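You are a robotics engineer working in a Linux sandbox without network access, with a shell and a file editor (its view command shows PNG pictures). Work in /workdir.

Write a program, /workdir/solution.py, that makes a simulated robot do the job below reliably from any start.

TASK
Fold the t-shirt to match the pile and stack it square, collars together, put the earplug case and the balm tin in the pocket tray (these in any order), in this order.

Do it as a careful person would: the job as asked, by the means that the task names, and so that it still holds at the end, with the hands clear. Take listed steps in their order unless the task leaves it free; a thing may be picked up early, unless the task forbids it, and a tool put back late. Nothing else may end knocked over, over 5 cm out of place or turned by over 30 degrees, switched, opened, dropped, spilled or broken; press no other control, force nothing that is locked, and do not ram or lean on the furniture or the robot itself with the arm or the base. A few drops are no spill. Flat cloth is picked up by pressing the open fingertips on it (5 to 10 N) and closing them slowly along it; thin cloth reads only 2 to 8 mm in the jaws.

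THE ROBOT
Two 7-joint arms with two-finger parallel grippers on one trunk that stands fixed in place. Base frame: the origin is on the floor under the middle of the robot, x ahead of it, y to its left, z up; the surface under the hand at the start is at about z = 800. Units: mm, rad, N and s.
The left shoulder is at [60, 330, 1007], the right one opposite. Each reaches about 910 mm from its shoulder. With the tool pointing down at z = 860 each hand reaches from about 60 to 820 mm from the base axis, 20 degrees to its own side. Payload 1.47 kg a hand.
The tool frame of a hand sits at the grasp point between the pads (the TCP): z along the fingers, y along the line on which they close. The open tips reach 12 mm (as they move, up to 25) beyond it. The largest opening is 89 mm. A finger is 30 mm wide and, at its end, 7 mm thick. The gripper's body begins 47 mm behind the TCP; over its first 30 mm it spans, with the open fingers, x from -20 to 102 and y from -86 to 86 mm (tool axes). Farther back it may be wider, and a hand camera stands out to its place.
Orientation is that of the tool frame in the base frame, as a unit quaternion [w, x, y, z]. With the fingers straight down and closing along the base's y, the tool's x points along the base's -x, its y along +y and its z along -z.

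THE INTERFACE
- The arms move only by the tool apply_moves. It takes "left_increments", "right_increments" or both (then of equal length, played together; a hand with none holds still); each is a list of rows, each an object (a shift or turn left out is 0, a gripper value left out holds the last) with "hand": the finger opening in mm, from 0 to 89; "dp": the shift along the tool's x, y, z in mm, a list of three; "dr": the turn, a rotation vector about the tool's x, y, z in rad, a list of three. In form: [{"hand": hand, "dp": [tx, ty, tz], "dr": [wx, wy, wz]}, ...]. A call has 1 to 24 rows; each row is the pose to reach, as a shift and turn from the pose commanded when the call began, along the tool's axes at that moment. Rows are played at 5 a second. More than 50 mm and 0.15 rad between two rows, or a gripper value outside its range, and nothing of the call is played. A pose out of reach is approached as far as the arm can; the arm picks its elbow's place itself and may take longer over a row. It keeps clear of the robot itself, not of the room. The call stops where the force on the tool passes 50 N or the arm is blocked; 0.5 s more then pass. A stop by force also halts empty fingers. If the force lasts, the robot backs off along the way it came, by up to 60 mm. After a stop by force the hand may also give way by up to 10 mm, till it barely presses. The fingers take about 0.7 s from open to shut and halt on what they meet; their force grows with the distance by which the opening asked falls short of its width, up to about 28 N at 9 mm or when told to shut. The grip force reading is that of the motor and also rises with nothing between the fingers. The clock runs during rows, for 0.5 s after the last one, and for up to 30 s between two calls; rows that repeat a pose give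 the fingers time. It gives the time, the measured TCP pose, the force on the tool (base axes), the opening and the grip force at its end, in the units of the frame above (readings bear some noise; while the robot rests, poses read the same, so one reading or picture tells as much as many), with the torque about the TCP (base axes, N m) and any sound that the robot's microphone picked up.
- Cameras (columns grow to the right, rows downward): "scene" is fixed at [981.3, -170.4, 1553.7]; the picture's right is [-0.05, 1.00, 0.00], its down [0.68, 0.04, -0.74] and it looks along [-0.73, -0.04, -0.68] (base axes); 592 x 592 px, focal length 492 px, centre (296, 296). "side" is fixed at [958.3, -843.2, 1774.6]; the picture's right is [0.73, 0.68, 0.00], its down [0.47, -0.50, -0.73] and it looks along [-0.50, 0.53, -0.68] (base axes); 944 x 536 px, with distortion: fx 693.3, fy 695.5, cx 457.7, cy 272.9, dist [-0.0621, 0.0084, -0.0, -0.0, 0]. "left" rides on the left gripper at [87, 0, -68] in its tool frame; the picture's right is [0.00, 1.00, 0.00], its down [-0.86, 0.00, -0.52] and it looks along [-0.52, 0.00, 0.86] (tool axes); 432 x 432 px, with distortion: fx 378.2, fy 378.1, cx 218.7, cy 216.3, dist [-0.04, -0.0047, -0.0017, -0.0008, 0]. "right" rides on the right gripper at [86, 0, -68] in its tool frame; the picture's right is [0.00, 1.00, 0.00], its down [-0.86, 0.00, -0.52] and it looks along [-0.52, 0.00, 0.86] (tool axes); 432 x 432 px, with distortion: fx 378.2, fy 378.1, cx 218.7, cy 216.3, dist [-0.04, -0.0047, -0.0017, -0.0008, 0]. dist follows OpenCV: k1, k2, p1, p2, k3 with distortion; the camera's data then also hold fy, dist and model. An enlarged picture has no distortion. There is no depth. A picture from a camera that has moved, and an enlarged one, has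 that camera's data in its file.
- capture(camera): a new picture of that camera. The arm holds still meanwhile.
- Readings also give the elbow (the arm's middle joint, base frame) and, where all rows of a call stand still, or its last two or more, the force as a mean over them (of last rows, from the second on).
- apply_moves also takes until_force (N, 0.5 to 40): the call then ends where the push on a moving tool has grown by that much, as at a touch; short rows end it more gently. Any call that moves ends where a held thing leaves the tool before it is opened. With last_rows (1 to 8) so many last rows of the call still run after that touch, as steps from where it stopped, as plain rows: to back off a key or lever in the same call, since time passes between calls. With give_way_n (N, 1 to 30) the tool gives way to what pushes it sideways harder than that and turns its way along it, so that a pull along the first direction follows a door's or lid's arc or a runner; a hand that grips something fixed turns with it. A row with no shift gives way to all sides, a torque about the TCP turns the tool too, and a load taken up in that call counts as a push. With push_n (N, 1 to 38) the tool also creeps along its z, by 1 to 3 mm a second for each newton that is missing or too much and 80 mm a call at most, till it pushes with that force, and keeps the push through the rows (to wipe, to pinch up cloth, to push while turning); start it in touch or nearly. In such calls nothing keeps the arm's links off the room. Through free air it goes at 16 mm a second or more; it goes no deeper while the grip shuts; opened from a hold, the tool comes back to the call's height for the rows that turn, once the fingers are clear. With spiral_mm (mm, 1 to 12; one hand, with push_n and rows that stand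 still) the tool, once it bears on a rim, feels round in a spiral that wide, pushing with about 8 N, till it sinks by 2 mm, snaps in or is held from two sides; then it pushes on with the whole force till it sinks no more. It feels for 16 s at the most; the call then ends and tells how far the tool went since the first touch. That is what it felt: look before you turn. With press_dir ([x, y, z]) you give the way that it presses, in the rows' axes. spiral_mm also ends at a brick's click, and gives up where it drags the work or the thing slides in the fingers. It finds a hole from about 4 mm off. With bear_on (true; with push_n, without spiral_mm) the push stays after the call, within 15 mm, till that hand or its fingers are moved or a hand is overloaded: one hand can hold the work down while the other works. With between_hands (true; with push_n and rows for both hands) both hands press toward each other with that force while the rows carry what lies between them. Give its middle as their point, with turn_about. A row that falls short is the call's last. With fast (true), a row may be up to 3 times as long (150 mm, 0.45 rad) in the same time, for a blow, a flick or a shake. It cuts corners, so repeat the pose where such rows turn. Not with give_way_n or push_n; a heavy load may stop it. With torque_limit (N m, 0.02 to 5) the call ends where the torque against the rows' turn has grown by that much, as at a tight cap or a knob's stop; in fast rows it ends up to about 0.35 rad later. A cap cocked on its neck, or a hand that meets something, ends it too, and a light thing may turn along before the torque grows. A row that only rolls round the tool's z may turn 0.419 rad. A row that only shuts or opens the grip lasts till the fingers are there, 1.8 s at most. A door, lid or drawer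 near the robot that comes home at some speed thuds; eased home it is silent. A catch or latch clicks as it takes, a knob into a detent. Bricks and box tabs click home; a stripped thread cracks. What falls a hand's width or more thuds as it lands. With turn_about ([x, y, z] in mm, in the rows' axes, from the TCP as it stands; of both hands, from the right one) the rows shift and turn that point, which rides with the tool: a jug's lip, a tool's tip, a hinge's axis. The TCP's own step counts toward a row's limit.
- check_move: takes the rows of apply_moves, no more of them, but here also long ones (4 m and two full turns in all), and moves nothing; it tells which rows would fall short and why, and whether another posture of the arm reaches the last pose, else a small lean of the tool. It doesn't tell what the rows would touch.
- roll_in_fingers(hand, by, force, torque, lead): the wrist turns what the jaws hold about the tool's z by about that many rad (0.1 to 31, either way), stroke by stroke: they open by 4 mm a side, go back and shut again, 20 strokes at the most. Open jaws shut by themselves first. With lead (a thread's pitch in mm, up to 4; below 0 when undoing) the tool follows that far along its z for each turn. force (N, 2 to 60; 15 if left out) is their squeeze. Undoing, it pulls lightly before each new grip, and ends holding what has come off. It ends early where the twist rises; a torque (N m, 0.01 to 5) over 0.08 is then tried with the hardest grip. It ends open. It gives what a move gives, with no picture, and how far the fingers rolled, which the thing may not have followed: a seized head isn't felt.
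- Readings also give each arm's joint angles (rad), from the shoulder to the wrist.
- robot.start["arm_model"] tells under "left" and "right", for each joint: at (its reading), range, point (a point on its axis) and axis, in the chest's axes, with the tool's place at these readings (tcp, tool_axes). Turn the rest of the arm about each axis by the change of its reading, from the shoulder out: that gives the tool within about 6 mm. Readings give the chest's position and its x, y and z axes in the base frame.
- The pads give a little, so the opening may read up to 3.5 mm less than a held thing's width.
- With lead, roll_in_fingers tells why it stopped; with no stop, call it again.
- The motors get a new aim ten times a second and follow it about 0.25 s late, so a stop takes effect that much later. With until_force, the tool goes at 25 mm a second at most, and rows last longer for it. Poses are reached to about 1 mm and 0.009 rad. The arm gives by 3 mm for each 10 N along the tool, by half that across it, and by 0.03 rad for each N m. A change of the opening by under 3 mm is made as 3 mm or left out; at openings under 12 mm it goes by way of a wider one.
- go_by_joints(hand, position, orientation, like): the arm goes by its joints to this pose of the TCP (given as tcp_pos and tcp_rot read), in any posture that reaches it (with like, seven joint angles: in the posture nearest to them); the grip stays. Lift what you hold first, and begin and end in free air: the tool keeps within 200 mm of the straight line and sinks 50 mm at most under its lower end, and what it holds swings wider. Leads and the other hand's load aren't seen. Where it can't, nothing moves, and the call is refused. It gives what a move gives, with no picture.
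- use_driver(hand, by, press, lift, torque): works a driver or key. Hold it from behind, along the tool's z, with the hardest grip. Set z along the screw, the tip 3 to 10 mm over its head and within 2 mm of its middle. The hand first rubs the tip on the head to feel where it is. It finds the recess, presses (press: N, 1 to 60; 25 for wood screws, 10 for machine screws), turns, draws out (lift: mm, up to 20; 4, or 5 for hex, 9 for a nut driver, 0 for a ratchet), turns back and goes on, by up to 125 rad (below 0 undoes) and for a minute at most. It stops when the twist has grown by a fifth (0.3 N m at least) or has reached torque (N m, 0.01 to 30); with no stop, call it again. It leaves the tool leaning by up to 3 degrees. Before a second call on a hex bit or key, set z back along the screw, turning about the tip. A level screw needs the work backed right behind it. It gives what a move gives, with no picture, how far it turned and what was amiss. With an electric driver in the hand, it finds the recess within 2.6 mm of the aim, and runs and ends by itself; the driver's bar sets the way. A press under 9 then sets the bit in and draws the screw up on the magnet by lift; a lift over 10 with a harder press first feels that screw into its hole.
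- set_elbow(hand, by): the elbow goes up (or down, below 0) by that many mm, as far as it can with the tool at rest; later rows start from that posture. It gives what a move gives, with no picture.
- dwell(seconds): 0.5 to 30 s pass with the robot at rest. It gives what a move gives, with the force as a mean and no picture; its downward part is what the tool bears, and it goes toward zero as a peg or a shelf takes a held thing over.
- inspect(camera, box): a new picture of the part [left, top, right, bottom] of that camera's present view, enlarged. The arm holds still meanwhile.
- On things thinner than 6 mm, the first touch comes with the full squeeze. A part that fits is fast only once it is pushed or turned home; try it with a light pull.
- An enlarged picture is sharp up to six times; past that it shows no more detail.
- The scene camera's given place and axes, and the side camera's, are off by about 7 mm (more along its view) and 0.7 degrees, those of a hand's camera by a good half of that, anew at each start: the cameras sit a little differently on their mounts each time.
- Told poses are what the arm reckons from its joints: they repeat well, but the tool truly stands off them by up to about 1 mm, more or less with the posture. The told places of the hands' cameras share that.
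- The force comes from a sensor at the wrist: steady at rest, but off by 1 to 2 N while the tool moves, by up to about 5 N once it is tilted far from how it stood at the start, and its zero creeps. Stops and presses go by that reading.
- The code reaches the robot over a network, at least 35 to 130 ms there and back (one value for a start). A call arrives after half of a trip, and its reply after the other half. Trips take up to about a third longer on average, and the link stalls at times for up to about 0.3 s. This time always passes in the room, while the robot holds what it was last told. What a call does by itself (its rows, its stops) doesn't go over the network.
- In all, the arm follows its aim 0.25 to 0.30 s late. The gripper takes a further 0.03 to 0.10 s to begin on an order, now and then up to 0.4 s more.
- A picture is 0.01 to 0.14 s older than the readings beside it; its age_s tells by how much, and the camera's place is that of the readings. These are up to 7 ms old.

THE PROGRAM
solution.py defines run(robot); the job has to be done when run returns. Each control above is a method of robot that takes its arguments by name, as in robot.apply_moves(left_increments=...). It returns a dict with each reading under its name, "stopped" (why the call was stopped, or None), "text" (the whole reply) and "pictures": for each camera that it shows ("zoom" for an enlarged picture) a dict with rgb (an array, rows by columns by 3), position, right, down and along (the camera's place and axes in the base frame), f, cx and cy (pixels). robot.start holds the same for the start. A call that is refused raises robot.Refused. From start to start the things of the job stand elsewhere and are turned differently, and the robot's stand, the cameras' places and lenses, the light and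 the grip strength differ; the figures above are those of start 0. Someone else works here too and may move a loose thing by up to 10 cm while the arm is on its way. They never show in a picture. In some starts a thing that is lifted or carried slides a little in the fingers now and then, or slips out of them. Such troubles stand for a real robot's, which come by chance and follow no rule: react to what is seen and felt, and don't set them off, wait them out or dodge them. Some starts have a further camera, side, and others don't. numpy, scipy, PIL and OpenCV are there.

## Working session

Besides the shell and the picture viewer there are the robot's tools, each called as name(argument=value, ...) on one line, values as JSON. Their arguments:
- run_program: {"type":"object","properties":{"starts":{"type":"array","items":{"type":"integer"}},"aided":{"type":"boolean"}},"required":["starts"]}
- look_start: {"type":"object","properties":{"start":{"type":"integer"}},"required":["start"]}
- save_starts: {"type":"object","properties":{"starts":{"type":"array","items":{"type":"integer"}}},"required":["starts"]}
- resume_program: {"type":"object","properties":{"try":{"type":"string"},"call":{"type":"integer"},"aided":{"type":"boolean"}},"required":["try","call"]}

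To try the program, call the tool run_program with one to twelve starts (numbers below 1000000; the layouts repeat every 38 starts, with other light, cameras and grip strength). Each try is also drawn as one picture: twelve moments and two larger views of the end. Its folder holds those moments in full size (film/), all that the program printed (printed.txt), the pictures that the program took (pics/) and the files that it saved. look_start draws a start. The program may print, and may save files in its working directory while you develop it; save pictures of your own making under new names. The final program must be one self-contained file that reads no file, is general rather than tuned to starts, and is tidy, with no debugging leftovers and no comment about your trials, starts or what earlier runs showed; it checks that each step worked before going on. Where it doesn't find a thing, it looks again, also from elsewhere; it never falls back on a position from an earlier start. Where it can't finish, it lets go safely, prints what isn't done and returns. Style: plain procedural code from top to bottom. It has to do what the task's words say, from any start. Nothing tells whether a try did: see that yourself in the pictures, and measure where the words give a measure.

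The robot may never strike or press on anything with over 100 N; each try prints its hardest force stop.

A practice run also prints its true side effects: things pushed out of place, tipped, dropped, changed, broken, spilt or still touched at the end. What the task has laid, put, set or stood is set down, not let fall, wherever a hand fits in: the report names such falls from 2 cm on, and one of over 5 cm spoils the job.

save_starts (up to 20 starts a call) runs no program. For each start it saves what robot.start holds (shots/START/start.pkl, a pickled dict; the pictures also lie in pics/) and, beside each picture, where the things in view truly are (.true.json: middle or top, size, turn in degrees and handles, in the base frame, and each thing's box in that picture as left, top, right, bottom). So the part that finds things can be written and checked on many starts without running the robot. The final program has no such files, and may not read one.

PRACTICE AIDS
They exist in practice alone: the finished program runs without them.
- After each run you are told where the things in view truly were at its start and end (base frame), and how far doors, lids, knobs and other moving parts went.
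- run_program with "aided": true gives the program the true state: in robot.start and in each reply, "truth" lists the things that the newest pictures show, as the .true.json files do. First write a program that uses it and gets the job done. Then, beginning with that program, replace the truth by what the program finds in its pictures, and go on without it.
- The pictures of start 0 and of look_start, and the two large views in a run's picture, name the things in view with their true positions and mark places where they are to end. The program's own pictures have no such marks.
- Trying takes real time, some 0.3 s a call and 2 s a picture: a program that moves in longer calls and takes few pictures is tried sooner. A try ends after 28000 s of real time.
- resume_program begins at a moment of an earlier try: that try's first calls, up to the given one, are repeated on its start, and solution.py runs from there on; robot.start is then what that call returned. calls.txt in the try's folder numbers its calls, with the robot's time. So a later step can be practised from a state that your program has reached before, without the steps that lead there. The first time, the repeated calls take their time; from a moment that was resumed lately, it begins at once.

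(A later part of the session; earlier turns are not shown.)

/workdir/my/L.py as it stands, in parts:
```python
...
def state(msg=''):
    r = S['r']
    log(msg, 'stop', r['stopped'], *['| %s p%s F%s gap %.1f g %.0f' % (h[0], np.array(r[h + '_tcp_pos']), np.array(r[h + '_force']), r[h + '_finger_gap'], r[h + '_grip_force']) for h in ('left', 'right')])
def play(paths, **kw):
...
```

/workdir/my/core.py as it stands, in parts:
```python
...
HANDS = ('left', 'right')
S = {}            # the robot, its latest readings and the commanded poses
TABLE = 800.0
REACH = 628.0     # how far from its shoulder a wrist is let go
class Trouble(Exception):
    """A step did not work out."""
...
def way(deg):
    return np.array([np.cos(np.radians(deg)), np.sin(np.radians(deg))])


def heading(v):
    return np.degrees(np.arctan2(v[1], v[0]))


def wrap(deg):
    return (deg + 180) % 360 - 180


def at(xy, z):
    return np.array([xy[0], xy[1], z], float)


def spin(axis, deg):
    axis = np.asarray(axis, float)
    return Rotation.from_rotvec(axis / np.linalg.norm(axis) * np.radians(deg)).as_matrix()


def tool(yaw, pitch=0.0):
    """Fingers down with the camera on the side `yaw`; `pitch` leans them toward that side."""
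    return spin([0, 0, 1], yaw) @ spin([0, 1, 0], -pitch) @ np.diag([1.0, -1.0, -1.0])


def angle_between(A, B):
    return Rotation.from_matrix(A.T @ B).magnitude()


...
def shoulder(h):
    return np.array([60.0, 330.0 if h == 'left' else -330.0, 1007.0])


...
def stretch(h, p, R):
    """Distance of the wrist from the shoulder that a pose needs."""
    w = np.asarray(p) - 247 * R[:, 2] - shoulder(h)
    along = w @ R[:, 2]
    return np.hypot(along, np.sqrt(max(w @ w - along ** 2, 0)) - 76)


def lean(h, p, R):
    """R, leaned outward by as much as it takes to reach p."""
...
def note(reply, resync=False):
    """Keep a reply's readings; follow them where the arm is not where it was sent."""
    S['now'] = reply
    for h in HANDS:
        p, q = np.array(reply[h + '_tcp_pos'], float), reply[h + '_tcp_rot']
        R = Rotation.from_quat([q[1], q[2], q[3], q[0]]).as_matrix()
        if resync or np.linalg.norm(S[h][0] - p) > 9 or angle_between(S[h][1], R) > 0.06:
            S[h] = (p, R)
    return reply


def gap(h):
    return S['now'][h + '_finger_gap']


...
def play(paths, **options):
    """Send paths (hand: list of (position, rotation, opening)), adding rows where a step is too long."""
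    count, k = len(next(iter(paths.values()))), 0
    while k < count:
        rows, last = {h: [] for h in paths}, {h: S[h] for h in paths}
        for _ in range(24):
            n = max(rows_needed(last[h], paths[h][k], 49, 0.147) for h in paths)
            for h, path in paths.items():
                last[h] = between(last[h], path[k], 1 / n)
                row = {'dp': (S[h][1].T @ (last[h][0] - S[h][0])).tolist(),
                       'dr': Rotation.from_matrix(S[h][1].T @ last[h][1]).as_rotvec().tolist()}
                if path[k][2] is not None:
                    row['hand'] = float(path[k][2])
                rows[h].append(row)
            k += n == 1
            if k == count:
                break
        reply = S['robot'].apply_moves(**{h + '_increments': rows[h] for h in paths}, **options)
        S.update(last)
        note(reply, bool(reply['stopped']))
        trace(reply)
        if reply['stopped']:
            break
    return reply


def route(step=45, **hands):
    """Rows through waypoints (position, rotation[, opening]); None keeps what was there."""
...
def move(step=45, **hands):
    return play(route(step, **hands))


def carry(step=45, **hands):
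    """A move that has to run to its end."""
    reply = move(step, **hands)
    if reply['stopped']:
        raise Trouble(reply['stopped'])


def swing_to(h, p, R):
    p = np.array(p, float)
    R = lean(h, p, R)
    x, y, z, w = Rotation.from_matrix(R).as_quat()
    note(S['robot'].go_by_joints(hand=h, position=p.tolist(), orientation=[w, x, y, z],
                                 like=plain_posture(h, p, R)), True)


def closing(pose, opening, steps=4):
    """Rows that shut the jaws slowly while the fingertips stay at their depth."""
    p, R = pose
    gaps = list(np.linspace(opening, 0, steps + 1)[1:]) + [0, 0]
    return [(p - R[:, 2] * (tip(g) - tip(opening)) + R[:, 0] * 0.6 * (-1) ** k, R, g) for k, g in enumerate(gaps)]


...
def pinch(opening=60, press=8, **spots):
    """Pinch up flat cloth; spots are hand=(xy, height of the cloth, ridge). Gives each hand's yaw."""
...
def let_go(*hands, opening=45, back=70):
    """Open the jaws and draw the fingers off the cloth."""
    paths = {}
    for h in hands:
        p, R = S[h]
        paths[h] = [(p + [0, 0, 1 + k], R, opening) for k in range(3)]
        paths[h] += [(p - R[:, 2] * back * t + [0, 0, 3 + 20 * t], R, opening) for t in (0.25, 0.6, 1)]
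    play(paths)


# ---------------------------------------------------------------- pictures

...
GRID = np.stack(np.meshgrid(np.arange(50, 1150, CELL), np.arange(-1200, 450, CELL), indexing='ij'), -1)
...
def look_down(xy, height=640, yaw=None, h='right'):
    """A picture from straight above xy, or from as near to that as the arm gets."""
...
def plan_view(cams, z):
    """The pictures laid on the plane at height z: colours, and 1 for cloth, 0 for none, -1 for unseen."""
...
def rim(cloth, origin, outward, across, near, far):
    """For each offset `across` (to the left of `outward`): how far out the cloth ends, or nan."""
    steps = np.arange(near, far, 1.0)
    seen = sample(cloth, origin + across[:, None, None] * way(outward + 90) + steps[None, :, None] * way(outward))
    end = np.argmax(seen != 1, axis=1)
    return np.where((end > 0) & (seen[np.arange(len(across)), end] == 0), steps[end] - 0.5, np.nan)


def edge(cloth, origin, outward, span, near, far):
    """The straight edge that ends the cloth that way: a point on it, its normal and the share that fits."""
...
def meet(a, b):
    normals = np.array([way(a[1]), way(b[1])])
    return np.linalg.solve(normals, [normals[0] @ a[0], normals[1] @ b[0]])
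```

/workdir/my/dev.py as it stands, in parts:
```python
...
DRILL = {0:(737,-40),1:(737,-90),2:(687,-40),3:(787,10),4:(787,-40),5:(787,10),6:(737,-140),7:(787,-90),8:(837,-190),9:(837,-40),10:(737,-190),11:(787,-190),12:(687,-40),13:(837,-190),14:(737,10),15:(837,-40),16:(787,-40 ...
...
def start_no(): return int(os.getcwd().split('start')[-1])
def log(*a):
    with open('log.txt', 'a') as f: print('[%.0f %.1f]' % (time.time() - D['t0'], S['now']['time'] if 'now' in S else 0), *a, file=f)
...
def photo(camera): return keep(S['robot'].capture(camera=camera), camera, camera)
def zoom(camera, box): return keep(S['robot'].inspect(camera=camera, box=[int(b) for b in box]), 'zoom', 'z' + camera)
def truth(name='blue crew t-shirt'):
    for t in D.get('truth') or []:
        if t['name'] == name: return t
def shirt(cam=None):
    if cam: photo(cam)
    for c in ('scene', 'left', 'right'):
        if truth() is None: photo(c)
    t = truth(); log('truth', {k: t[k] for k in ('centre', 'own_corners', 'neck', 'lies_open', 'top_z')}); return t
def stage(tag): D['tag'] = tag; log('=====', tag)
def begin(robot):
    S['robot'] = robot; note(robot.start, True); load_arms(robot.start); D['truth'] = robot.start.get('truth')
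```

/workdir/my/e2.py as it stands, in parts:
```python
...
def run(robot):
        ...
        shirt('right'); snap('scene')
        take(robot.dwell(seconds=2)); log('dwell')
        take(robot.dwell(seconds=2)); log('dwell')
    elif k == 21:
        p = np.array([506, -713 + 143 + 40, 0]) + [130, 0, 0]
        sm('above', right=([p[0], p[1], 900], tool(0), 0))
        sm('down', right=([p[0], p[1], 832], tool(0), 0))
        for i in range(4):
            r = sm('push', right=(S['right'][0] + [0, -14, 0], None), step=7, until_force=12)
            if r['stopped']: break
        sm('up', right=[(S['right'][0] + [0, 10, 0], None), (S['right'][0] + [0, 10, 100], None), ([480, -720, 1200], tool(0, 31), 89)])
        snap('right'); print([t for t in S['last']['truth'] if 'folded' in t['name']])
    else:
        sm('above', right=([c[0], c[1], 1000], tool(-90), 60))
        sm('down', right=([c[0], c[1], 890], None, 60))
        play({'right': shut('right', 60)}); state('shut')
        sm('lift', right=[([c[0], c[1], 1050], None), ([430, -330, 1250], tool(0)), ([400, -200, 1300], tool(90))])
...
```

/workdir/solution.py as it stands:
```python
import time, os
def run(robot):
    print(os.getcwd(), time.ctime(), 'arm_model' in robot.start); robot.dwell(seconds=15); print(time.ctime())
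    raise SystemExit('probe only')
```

View /workdir/my/v.png

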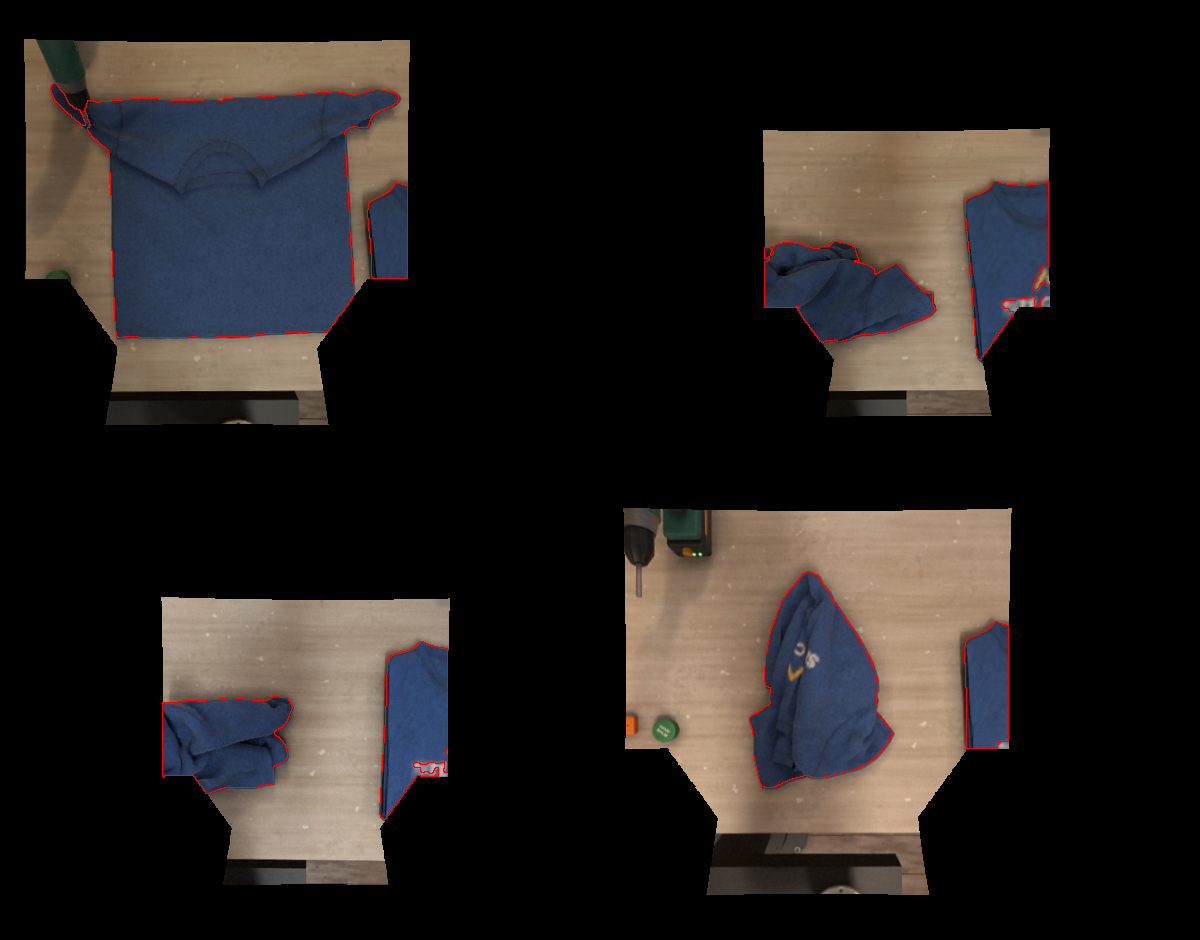

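```bash
cd /workdir; cat > my/e4.py <<'E'

WIDTH, LENGTH = 477.0, 650.0
def T(u, v): return S['origin'] + [u, v]
def park_left(): move(left=([380, 300, 1120], tool(-30, 15), 89))
def trail(motion, deg): return spin(at(way(motion + 90), 0), deg)

def air_grab(idx):
    R = tool(-80, 75); z = R[:, 2]
    g = np.array(shirt('left')['own_corners'][idx]) + [0, 0, 15] + 5 * z
    carry(left=(g - 90 * z, R, 89))
    g = np.array(shirt('left')['own_corners'][idx]) + [0, 0, 15] + 3 * z
    play({'left': route(30, left=(g, R))['left'] + closing((g, R), 89)})
    if gap('left') < 1: raise Trouble('air grab missed')

def get_cuffs(P):
    stage('heap')
    c = np.array(shirt('scene')['centre'])
    swing_to('left', [400, 330, 1150], tool(-80, 100))
    swing_to('right', [480, -500, 1100], tool(30, 10))
    look_down(c[:2], 450, 30)
    g = at(c, 890)
    carry(right=(at(c, 1010), tool(90), 60))
    play({'right': route(right=(g, tool(90)))['right'] + closing((g, tool(90)), 60)})
    M = np.array([430, max(T(0, -250)[1], -380)])
    carry(right=[(at(c, 1050), None), (at(M, 1350), tool(28))])
    stage('air')
    air_grab(3)
    stage('layB')
    a, b, A0, A1, yaw = {1: ((220, -520), (220, -40), (170, -150), (150, 210), -15), 2: ((420, -450), (50, -140), (280, -90), (0, 130), 35),
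                         3: ((30, -480), (390, -170), (0, -150), (250, 100), -20)}[P['B']]
    a, b, A0, A1 = T(*a), T(*b), T(*A0), T(*A1); d = heading(b - a)
    l = S['left'][0]
    carry(left=[(l + [0, 110, 150], None), (at(A0, 1230), tool(-80, 70)), (at((A0 + A1) / 2, 1130), tool(-80, 60)), (at(A1, 1080), tool(-80, 50))],
          right=[(None, None), (at(a, 1225), tool(yaw)), (at((a + b) / 2, 1010), tool(yaw)), (at(b, 880), tool(yaw))])
    let_go('right', opening=70, back=90)
    cam = look_down(a + 60 * way(d) + [-50, 0], 430)
    p = np.array(shirt()['own_corners'][2][:2])
    rgb, cloth = plan_view([cam], TABLE + 4)
    pts = GRID[cloth == 1]; pts = pts[(np.linalg.norm(pts - p, axis=1) < 120) & (pts[:, 1] > T(0, -535)[1])]
    if len(pts): log('B truth', p, 'vision', pts[np.argmin(pts @ way(d))])
    inward = heading(pts[np.linalg.norm(pts - p, axis=1) < 60].mean(0) - p) if len(pts) and (np.linalg.norm(pts - p, axis=1) < 60).any() else d
    yaw = pinch(60, right=(p + 14 * way(inward), TABLE + 3, inward))['right']
    return 1 if abs(wrap(yaw - inward)) < 90 else -1

def lay_by_cuffs(side):
    stage('spread')
    th = 6; e, n = way(th), way(th + 90); half = 330
    for u in range(480, 380, -10):
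        end = T(u, -235); p = at(end - half * n, 885)
        if stretch('right', p, lean('right', p, tool(90 * side))) <= REACH + 1 and np.linalg.norm(p - shoulder('right')) < 860: break
    def pair(s, z, half, pl, pr):
        c = end + s * e
        return (at(c + half * n, z), tool(th - 90, pl)), (at(c - half * n, z), tool(th + 90 * side, pr * side))
    def go(*w, **kw):
        w = [pair(*x) for x in w]; return dict(left=[x[0] for x in w], right=[x[1] for x in w])
    s0 = max(-550, 170 - end[0])
    r = S['right'][0]; l, rr = pair(s0 + 120, 1330, 280, 50, 40)
    carry(left=[(None, None), l], right=[(r + [0, 0, 120], None), rr])
    reply = play(route(5, **go((s0 + 120, 1330, 360, 50, 40))), until_force=3)
    half = np.linalg.norm(S['left'][0] - S['right'][0]) / 2 - 6
    log('half', half, 'end u', u); photo('scene')
    stage('lay1')
    carry(**go((s0, 1310, half, 50, 40), (-310, 1090, half, 45, 30), (-120, 930, half, 45, 15), (0, 880, half, 45, 5)))
    let_go('left', 'right')
    move(left=[(S['left'][0] + [-60, 60, 30], None), ([380, 300, 1120], tool(-30, 15), 89)], right=[(S['right'][0] + [-30, 0, 80], None), (at(T(250, -350), 1250), tool(20, 30), 89)])
    return end, th

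def measure_flat(chord, th):
    S['expect'] = ('flat', chord, th)
    cams = [look_down(T(330, -270), 640, 0), look_down(T(60, -270), 640, 0)]
    shirt()
    rgb, cloth = plan_view(cams, TABLE + 3)
    o = chord - 280 * way(th)
    L = edge(cloth, o, th + 90, (-120, 130), 120, 330); R = edge(cloth, o, th - 90, (-130, 120), 120, 330)
    th = (L[1] + R[1]) / 2; n = way(th + 90); width = (L[0] - R[0]) @ n
    H = edge(cloth, o, th + 180, (-190, 190), 60, 330)
    mid = (meet(L, H) + meet(R, H)) / 2
    log('flat', L, R, H, 'width %.0f th %.1f hem u %.0f to chord %.0f' % (width, th, mid[0] - T(0, 0)[0], (chord - mid) @ way(th)))
    if abs(width - WIDTH) > 40 or abs(wrap(L[1] - R[1] - 180)) > 10: raise Trouble('not flat')
    if mid[0] - T(0, 0)[0] < 15: mid = mid + ((chord - mid) @ way(th) - 470) * way(th)
    return mid, th, width

def cross_fold(hem, th, width, P):
    stage('lay2')
    c = hem + 288 * way(th); half = width / 2 - 24
    yaws = pinch(P['open'], left=(c + half * way(th + 90), TABLE + 3, th + 90), right=(c - half * way(th + 90), TABLE + 3, th + 90))
    far = np.clip((T(0, 0)[0] - 207) / 150, 0, 1)
    th2, end = (10, T(55 - 25 * far, -265)) if P['arr'] == 1 else (45 - 10 * far, T(125 - 25 * far, -342 + 15 * far))
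    def pair(c, t, z, tilt=0):
        return {h: (at(c + s * half * way(t + 90), z), trail(t + 180, tilt) @ tool(yaws[h] + t - th)) for h, s in (('left', 1), ('right', -1))}
    e = way(th2)
    w = [pair(c, th, 1000), pair(c + [0, 0], (th + th2) / 2, 1210), pair(end + 375 * e, th2, 1205)]
    carry(**{h: [x[h] for x in w] for h in HANDS}); photo('scene')
    w = [pair(end + 350 * e, th2, 1160), pair(end + 200 * e, th2, 1010, 15), pair(end + 60 * e, th2, 885, 35), pair(end, th2, 842, 40)]
    carry(**{h: [x[h] for x in w] for h in HANDS})
    let_go('left', 'right')
    move(left=[(S['left'][0] + [0, 0, 80], None), ([380, 300, 1120], tool(-30, 15), 89)], right=[(S['right'][0] + [0, 0, 80], None), (at(T(150, -300), 1250), tool(0, 30), 89)])
    return end, th2

def neck_points(cloth, spine, th):
    out = []
    for lo, hi in ((45, 125), (-125, -45)):
        across = np.arange(lo, hi, 2.0); d = rim(cloth, spine, th, across, 250, 460)
        if np.isnan(d).all(): raise Trouble('no neck')
        k = d > np.nanmax(d) - 3; out.append((across[k].mean(), np.nanmax(d)))
    return np.array(out)

def measure_folded(spine, th):
    S['expect'] = ('cross', spine, th)
    c = spine + 190 * way(th)
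    cams = [look_down(c + [-130, 0], 640, 0), look_down(c + [100, 0], 640, 0)]
    shirt()
    rgb, cloth = plan_view(cams, TABLE + 6)
    E = edge(cloth, c, th + 180, (-170, 170), 100, 270); th = wrap(E[1] - 180); n = way(th + 90)
    spine = E[0] + ((spine - E[0]) @ n) * n
    N = neck_points(cloth, spine, th)
    sides = [np.nanmedian(rim(cloth, spine + 30 * way(th), th + s, np.arange(-15, 15, 2.0), 100, 320)) for s in (90, -90)]
    log('folded', E, 'neck', N.tolist(), 'sides', sides)
    off = N[:, 0].mean() if abs(N[0, 0] - N[1, 0] - 160) < 25 else np.nan_to_num((sides[0] - sides[1]) / 2)
    return spine + off * n, th, N[:, 1].mean()

def side_fold(spine, th, chest, P):
    stage('jp')
    s1, s2 = 25, float(np.clip(min(LENGTH - chest - 12, chest - 36 - 20), 240, 300))
    o = spine + 143 * way(th + 90)
    S_ = {'left': s1, 'right': s2} if P['arr'] == 1 else {'left': s2, 'right': s1}
    yaws = pinch(P['open'], **{h: (o + S_[h] * way(th), TABLE + 6, th) for h in HANDS})
    far = np.clip((T(0, 0)[0] - 207) / 150, 0, 1)
    th3, end = (-15, T(85 - 25 * far, -60 + 50 * far)) if P['arr'] == 1 else (P['th3'], T(30, -370))
    def pair(o, t, z, tilt=0):
        return {h: (at(o + S_[h] * way(t), z), trail(t + 90, tilt) @ tool(yaws[h] + t - th)) for h in HANDS}
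    r = way(th3 - 90)
    w = [pair(o - 100 * way(th + 90), th, 980), pair(o - 150 * way(th + 90), (th + th3) / 2, 1200), pair(end + 110 * r, th3, 1305)]
    carry(**{h: [x[h] for x in w] for h in HANDS}); photo('scene')
    w = [pair(end + 125 * r, th3, 1265), pair(end + 189 * r, th3, 1185), pair(end + (286 + P['over']) * r, th3, 1090)]
    carry(25, **{h: [x[h] for x in w] for h in HANDS}); photo('scene')
    w = [pair(end + 190 * r, th3, 1010, 10), pair(end + 60 * r, th3, 890, 30), pair(end + 5 * r, th3, 846, 35)]
    carry(35, **{h: [x[h] for x in w] for h in HANDS})
    let_go('left', 'right')
    move(left=[(S['left'][0] + [0, 0, 80], None), ([380, 300, 1120], tool(-30, 15), 89)], right=[(S['right'][0] + [-30, -40, 80], None), (at(T(150, -300), 1200), tool(0, 30), 89)])
    return end + 143 * r + 180 * way(th3), th3

def measure_packet(c, th, z, height=520):
    cams = [look_down(c + [-60, 0], height)]
    rgb, cloth = plan_view(cams, z)
    L = edge(cloth, c, th + 90, (-120, 130), 60, 260); R = edge(cloth, c, th - 90, (-130, 120), 60, 260); H = edge(cloth, c, th + 180, (-110, 110), 80, 280)
    th = wrap((wrap(L[1] - 90 - th) + wrap(R[1] + 90 - th) + wrap(H[1] - 180 - th)) / 3 + th)
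    spine = (meet(L, H) + meet(R, H)) / 2; width = (L[0] - R[0]) @ way(th + 90)
    N = neck_points(cloth, spine, th)
    log('packet', L, R, H, 'width %.0f' % width, 'neck', N.tolist())
    return spine, th, width, N[:, 1].mean()

def stack(c, th, P):
    stage('drag')
    S['expect'] = ('pile', T(251, -685), 0)
    pile, pth, pw, pl = measure_packet(T(251, -685), 0, TABLE + 36)
    S['expect'] = ('packet', c, th)
    spine, th, w, l = measure_packet(c, th, TABLE + 10); shirt()
    s = 165
    a = spine + s * way(th) + (w / 2 - 18) * way(th - 90); b = pile + s * way(pth) + (w / 2 - 18) * way(pth - 90)
    if P['grip'] == 1: yaw = pinch(70, right=(a + 4 * way(th - 90), TABLE + 10, th))['right']
    else: yaw = pinch(50, right=(a, TABLE + 14, th + 90))['right']
    z = TABLE + P['lift'] + 24; side = way(th - 90)
    m = a + 120 * way((th - 90 + heading(b - a)) / 2); y1 = yaw + (pth - th) / 2; y2 = yaw + pth - th
    carry(30, right=[(at(m, z), tool(y1)), (at((m + b) / 2, z), tool(y2))]); photo('scene')
    carry(30, right=[(at(b + 50 * way(pth + 90), z), tool(y2)), (at(b, TABLE + 40 + 40), tool(y2))])
    let_go('right')
    move(right=(S['right'][0] + [0, 0, 100], None))
    look_down(pile + 120 * way(pth), 520); shirt(); photo('scene')
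    move(right=(at(pile + [0, 330], 1000), tool(-80, 80))); photo('right')

VAR = {40: dict(B=1, open=60, arr=1, over=0, grip=1, lift=70), 50: dict(B=2, open=45, arr=2, th3=60, over=0, grip=2, lift=70),
       38: dict(B=3, open=60, arr=1, over=15, grip=2, lift=110), 59: dict(B=1, open=45, arr=2, th3=80, over=15, grip=1, lift=110),
       39: dict(B=2, open=60, arr=1, over=0, grip=1, lift=110), 42: dict(B=3, open=45, arr=1, over=0, grip=2, lift=70),
       52: dict(B=2, open=60, arr=2, th3=60, over=0, grip=1, lift=70), 46: dict(B=1, open=60, arr=1, over=15, grip=2, lift=70),
       62: dict(B=2, open=45, arr=1, over=15, grip=1, lift=70), 47: dict(B=1, open=60, arr=2, th3=80, over=0, grip=2, lift=110)}
def run(robot):
    begin(robot); k = start_no(); P = VAR[k]; log(k, P)
    S['origin'] = np.array(DRILL[k % 38]) - [480., 0]
    try:
        side = get_cuffs(P)
        chord, th = lay_by_cuffs(side)
        hem, th, width = measure_flat(chord, th)
        spine, th = cross_fold(hem, th, width, P)
        spine, th, chest = measure_folded(spine, th)
        c, th = side_fold(spine, th, chest, P)
        stack(c, th, P)
    except (Trouble, robot.Refused) as e:
        log('TROUBLE', e); photo('scene'); photo('left'); photo('right')
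    except Exception:
        import traceback; log(traceback.format_exc())
    raise SystemExit
E
cat > my/mock.py <<'E'
import sys, os, pickle, numpy as np, cv2, shutil
from scipy.spatial.transform import Rotation
src=open(sys.argv[1]).read()
def one(k):
    G={}; d=f'/tmp/mock/m_start{k}'; shutil.rmtree(d,ignore_errors=True); os.makedirs(d); os.chdir(d); exec(src,G)
    st=pickle.load(open(f'/workdir/shots/{k%38}/start.pkl','rb')); S=G['S']; way=G['way']
    o=np.array(G['DRILL'][k%38])-[480.,0]
    class R:
        class Refused(Exception): pass
        def __init__(s):
            s.start=st; s.t=0; s.pose={}; s.gap={'left':89,'right':89}; s.q={}; s.worst={}
            for h in ('left','right'):
                q=st[h+'_tcp_rot']; s.pose[h]=(np.array(st[h+'_tcp_pos']),Rotation.from_quat([*q[1:],q[0]]).as_matrix())
        def reply(s,stop=None):
            r={'time':s.t,'stopped':stop,'text':''}
            for h,(p,Rm) in s.pose.items():
                q=Rotation.from_matrix(Rm).as_quat(); low=(p+Rm[:,2]*G['tip'](s.gap[h]))[2]-15*abs(Rm[2,0])
                r.update({h+'_tcp_pos':p.tolist(),h+'_tcp_rot':[q[3],*q[:3]],h+'_force':[0,0,max(0,806-low)*3],h+'_finger_gap':max(s.gap[h],4),h+'_grip_force':0})
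            return r
        def warn(s,key,v,msg):
            key=(G['D'].get('tag'),key)
            if key not in s.worst or v>s.worst[key][0]: s.worst[key]=(v,msg)
        def check(s):
            pts={}
            for h,(p,Rm) in s.pose.items():
                x=G['stretch'](h,p,Rm)
                if x>640: s.warn('reach '+h,x,'%.0f at %s'%(x,p.round()))
                loc=[[a,b,c] for a in (-20,40,102) for b in (-70,0,70) for c in (-47,-77,-110)]+[[a,b,c] for a in (-45,45) for b in (-45,45) for c in (-160,-210,-260)]+[[0,0,0],[0,0,20]]
                P=p+np.array(loc)@Rm.T
                u=P[:,0]-o[0]; v=P[:,1]-o[1]; rad=np.where(u<480,4,35)
                dd=np.hypot(np.hypot(v,P[:,2]-1007)-rad,np.maximum(430-u,0)); dd=np.minimum(dd,np.sqrt(np.maximum(545-u,0)**2+np.maximum(abs(v)-38,0)**2+np.maximum(P[:,2]-1000,0)**2))
                if dd.min()<45: s.warn('drill '+h,-dd.min(),'%.0f at %s'%(dd.min(),p.round()))
                if P[:-2,2].min()<815: s.warn('table '+h,-P[:-2,2].min(),'%.0f at %s'%(P[:-2,2].min(),p.round()))
        def apply_moves(s,**kw):
            base=dict(s.pose); n=0; stop=None
            for i in range(max(len(v) for k,v in kw.items() if k.endswith('increments'))):
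                for h in ('left','right'):
                    if h+'_increments' not in kw: continue
                    rows=kw[h+'_increments']; assert len(rows)<=24; r=rows[i]; p0,R0=base[h]
                    p=p0+R0@r['dp']; Rm=R0@Rotation.from_rotvec(r['dr']).as_matrix()
                    assert np.linalg.norm(p-s.pose[h][0])<=50 and G['angle_between'](Rm,s.pose[h][1])<=0.15
                    s.pose[h]=(p,Rm); s.gap[h]=r.get('hand',s.gap[h]); assert 0<=s.gap[h]<=89
                s.t+=0.2; s.check()
                if 'until_force' in kw and np.linalg.norm(s.pose['left'][0]-s.pose['right'][0])>650: stop='touch'; break
            s.t+=0.6; return s.reply(stop)
        def go_by_joints(s,hand,position,orientation,like=None):
            s.pose[hand]=(np.array(position),Rotation.from_quat([*orientation[1:],orientation[0]]).as_matrix()); s.t+=3; s.check(); return s.reply()
        def dwell(s,seconds): s.t+=seconds; return s.reply()
        def capture(s,camera):
            cam=dict(st['pictures'][camera]); T={'name':'blue crew t-shirt','centre':[o[0]+200,o[1]-450,845],'neck':[0,0,0],'lies_open':0,'top_z':0}
            m=s.pose['right'][0]; T['own_corners']=[(m+[0,70,-400]).tolist()]*4
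            if G['D'].get('tag')=='layB': T['own_corners']=[[m[0]+50,m[1],802]]*4
            if camera in s.pose:
                p,Rm=s.pose[camera]; cam.update(position=p+Rm@[87,0,-68],right=Rm@[0,1,0],down=Rm@[-.857,0,-.515],along=Rm@[-.515,0,.857])
                im=np.zeros((432,432,3),np.uint8); im[:]=(170,140,110)
                if 'expect' in S:
                    kind,c,th=S['expect']; z=803
                    if kind=='flat': half=[(-470,238),(-70,238),(0,340)]
                    elif kind=='cross': half=[(0,238),(110,238),(50,270),(180,345),(285,203),(362,80),(342,40)]
                    else: half=[(-180,143),(146,143),(182,80),(162,40)]; z=836 if kind=='pile' else 810
                    pts=[c+a*way(th)+b*way(th+90) for a,b in half+[(a,-b) for a,b in half[::-1]]]
                    cv2.fillPoly(im,[np.rint(G['project'](cam,[[*q,z] for q in pts])).astype(np.int32)],(50,70,120))
                cam['rgb']=im
            return {'pictures':{camera:cam},'truth':[T],'stopped':None,'text':''}
    r=R()
    try: G['run'](r)
    except SystemExit: pass
    L=open('log.txt').read()
    print(k,G['DRILL'][k%38],'t=%.0f'%r.t,*[f'\n   {a} {b[1]}' for a,b in r.worst.items()], L[L.index('Traceback'):] if 'Traceback' in L else '', L[L.index('TROUBLE'):][:100] if 'TROUBLE' in L else '')
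for k in sys.argv[2:]: one(int(k))
E
cat my/core.py my/dev.py my/e4.py > solution.py; time python3 my/mock.py solution.py 40 50 38 59 39 42 52 46 62 47; grep -v '^\S* \S*     l' /tmp/mock/m_start46/log.txt | cut -c1-250
```

```text
40 (687, -40) t=123 
   ('lay1', 'drill left') 14 at [614.  40. 897.] 
   ('lay1', 'reach right') 646 at [ 714. -597.  973.] 
   ('jp', 'drill right') 2 at [ 564. -153.  895.]  
50 (687, -40) t=126 
   ('lay1', 'drill left') 14 at [614.  40. 897.] 
   ('lay1', 'reach right') 646 at [ 714. -597.  973.] 
   ('lay2', 'reach left') 652 at [ 149. -263.  919.]  
38 (737, -40) t=128 
   ('lay1', 'drill left') 17 at [663.  43. 897.] 
   ('jp', 'drill right') 2 at [ 600. -134.  953.]  
59 (737, -40) t=127 
   ('lay1', 'drill left') 17 at [663.  43. 897.]  
39 (737, -90) t=124 
   ('lay1', 'drill left') 17 at [663.  -7. 897.] 
   ('jp', 'drill right') 2 at [ 600. -184.  953.] 
   ('drag', 'reach right') 645 at [ 491. -895.  973.]  
42 (787, -40) t=128 
   ('lay1', 'drill left') 19 at [723.  44. 892.] 
   ('jp', 'drill right') 9 at [ 641. -118.  953.] 
   ('jp', 'reach right') 668 at [ 651. -105.  927.] 
   ('drag', 'reach right') 647 at [ 541. -846.  973.]  
52 (737, 10) t=124 
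   ('lay1', 'drill left') 17 at [663.  93. 897.]  
46 (837, -190) t=130 
   ('jp', 'drill right') 3 at [ 674. -265.  980.] 
   ('jp', 'reach right') 652 at [ 694. -238.  926.]  
62 (787, -140) t=125 
   ('lay1', 'drill left') 20 at [723. -56. 892.] 
   ('jp', 'drill right') 9 at [ 642. -218.  953.]  
47 (837, -40) t=129 
   ('lay1', 'drill left') 29 at [793.  47. 883.]  
[0 0.0] 46 {'B': 1, 'open': 60, 'arr': 1, 'over': 15, 'grip': 2, 'lift': 70}
[0 0.0] ===== heap
[0 0.0] truth {'centre': [np.float64(557.0), np.float64(-640.0), 845], 'own_corners': [[393.5, -448.70000000000005, 683.8], [393.5, -448.70000000000005, 683.8], [393.5, -448.70000000000005, 683.8], [393.5, -448.70000000000005, 683.8]], 'neck': [0, 0,
[0 15.6] ===== air
[0 15.6] truth {'centre': [np.float64(557.0), np.float64(-640.0), 845], 'own_corners': [[429.9999999999999, -310.00000000000006, 950.0], [429.9999999999999, -310.00000000000006, 950.0], [429.9999999999999, -310.00000000000006, 950.0], [429.9999999999
[0 18.8] truth {'centre': [np.float64(557.0), np.float64(-640.0), 845], 'own_corners': [[429.9999999999999, -310.00000000000006, 950.0], [429.9999999999999, -310.00000000000006, 950.0], [429.9999999999999, -310.00000000000006, 950.0], [429.9999999999
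[0 21.2] ===== layB
[0 32.6] truth {'centre': [np.float64(557.0), np.float64(-640.0), 845], 'own_corners': [[np.float64(544.3737310021704), np.float64(-627.643670065727), 802], [np.float64(544.3737310021704), np.float64(-627.643670065727), 802], [np.float64(544.37373100
[0 32.6] pinch right [ 544. -614.] 803.0 ridge 90 yaw -90 pitch 0
[0 36.4] missing {'right': np.float64(-1.0)}
[0 38.4] ===== spread
[0 44.2] half 323.99999999999994 end u 400
[0 44.2] ===== lay1
[0 57.6] truth {'centre': [np.float64(557.0), np.float64(-640.0), 845], 'own_corners': [[377.44903393280015, -389.9999999999998, 936.9043110350815], [377.44903393280015, -389.9999999999998, 936.9043110350815], [377.44903393280015, -389.9999999999998,
[0 57.6] flat (array([ 449., -218.]), np.float64(96.00554475283882), np.float64(1.0)) (array([ 498., -690.]), np.float64(-83.88910508135216), np.float64(1.0)) (array([ 291., -474.]), np.float64(185.9962061766999), np.float64(1.0)) width 475 th 6.1 he
[0 57.6] ===== lay2
[0 57.6] pinch left [ 553. -231.] 803.0 ridge 96 yaw -84 pitch 15
[0 57.6] pinch right [ 598. -656.] 803.0 ridge 96 yaw -84 pitch 0
[0 62.2] missing {'left': np.float64(-1.0000000000006821), 'right': np.float64(-1.000000000000341)}
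[0 79.4] truth {'centre': [np.float64(557.0), np.float64(-640.0), 845], 'own_corners': [[617.8019731832728, -352.006846243283, 935.719249255638], [617.8019731832728, -352.006846243283, 935.719249255638], [617.8019731832728, -352.006846243283, 935.719
[1 79.4] folded (array([ 388., -455.]), np.float64(189.96738381025196), np.float64(1.0)) neck [[79.0, 360.5], [-78.0, 360.5]] sides [np.float64(238.5), np.float64(236.5)]
[1 79.4] ===== jp
[1 79.4] pinch left [ 388. -309.] 806.0 ridge 10 yaw 10 pitch 15
[1 79.4] pinch right [ 637. -265.] 806.0 ridge 10 yaw 10 pitch 0
[1 84.4] missing {'left': np.float64(7.999999999999659), 'right': np.float64(7.999999999999659)}
[1 85.2] missing {'left': np.float64(-0.3999999999998636), 'right': np.float64(-0.3999999999998636)}
[1 103.2] ===== drag
[1 105.4] packet (array([ 603., -730.]), np.float64(90.00000000000003), np.float64(1.0)) (array([  603., -1017.]), np.float64(-89.68395229270878), np.float64(1.0)) (array([ 430., -875.]), np.float64(179.66920876066092), np.float64(1.0)) width 286 nec
[1 108.2] packet (array([ 586., -244.]), np.float64(75.06099225837848), np.float64(1.0)) (array([ 512., -520.]), np.float64(-104.78930034125742), np.float64(1.0)) (array([ 380., -338.]), np.float64(164.84562941333414), np.float64(1.0)) width 285 neck
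[1 108.2] truth {'centre': [np.float64(557.0), np.float64(-640.0), 845], 'own_corners': [[454.6153755009455, -309.76612832105724, 816.9043110350817], [454.6153755009455, -309.76612832105724, 816.9043110350817], [454.6153755009455, -309.76612832105724
[1 108.2] pinch right [ 508. -500.] 814.0 ridge 75 yaw -105 pitch 0
[1 113.0] missing {'right': np.float64(8.0)}
[1 113.8] missing {'right': np.float64(8.0)}
[1 114.6] missing {'right': np.float64(8.0)}
[1 115.4] missing {'right': np.float64(6.800000000000068)}
[1 128.0] truth {'centre': [np.float64(557.0), np.float64(-640.0), 845], 'own_corners': [[512.4987683247847, -762.7587885355147, 815.4604136374096], [512.4987683247847, -762.7587885355147, 815.4604136374096], [512.4987683247847, -762.7587885355147, 8/workdir/my/mock.py:62: RuntimeWarning: invalid value encountered in cast
  cv2.fillPoly(im,[np.rint(G['project'](cam,[[*q,z] for q in pts])).astype(np.int32)],(50,70,120))

real	1m9.328s
user	1m6.835s
sys	0m1.372s
```

```bash
cd /workdir; python3 - <<'E'
import re
s=open('my/core.py').read()
s=s.replace("""        paths[h] = [(p + [0, 0, 1 + k], R, opening) for k in range(3)]
        paths[h] += [(p - R[:, 2] * back * t + [0, 0, 3 + 20 * t], R, opening) for t in (0.25, 0.6, 1)]
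""","""        points = [p + [0, 0, 1 + k] for k in range(3)] + [p - R[:, 2] * back * t + [0, 0, 3 + 20 * t] for t in (0.25, 0.6, 1)]
        paths[h] = [(q, lean(h, q, R), opening) for q in points]
""")
open('my/core.py','w').write(s)
s=open('my/e4.py').read()
s=s.replace("(-310, 1090, half, 45, 30), (-120, 930, half, 45, 15), (0, 880, half, 45, 5)","(-310, 1090, half, 55, 30), (-120, 930, half, 60, 15), (0, 880, half, 60, 5)")
s=s.replace("(-15, T(85 - 25 * far, -60 + 50 * far))","(-15, T(60 - 10 * far, -70 + 55 * far))")
s=s.replace("trail(t + 90, tilt) @ tool(yaws[h] + t - th)) for h in HANDS}","trail(t + 90, tilt * (0.3 if h == 'right' and P['arr'] == 1 else 1)) @ tool(yaws[h] + t - th)) for h in HANDS}")
open('my/e4.py','w').write(s)
s=open('my/mock.py').read()
s=s.replace("loc=[[a,b,c] for a in (-20,40,102) for b in (-70,0,70) for c in (-47,-77,-110)]","w=45+s.gap[h]/2; loc=[[a,b,c] for a in (-20,20) for b in (-w,0,w) for c in (-47,-77,-110)]+[[a,b,c] for a in (50,102) for b in (-25,25) for c in (-55,-85,-115)]")
s=s.replace("import sys,","import warnings; warnings.simplefilter('ignore')\nimport sys,")
open('my/mock.py','w').write(s)
E
cat my/core.py my/dev.py my/e4.py > solution.py; (python3 my/mock.py solution.py 40 50 38 59 39 > /tmp/a.txt &  python3 my/mock.py solution.py 42 52 46 62 47; wait; cat /tmp/a.txt)
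```

```text
42 (787, -40) t=128  
52 (737, 10) t=124  
46 (837, -190) t=130  
62 (787, -140) t=125  
47 (837, -40) t=129  
40 (687, -40) t=123 
   ('jp', 'drill right') 42 at [ 510. -115.  893.]  
50 (687, -40) t=126  
38 (737, -40) t=128  
59 (737, -40) t=127  
39 (737, -90) t=124  
```

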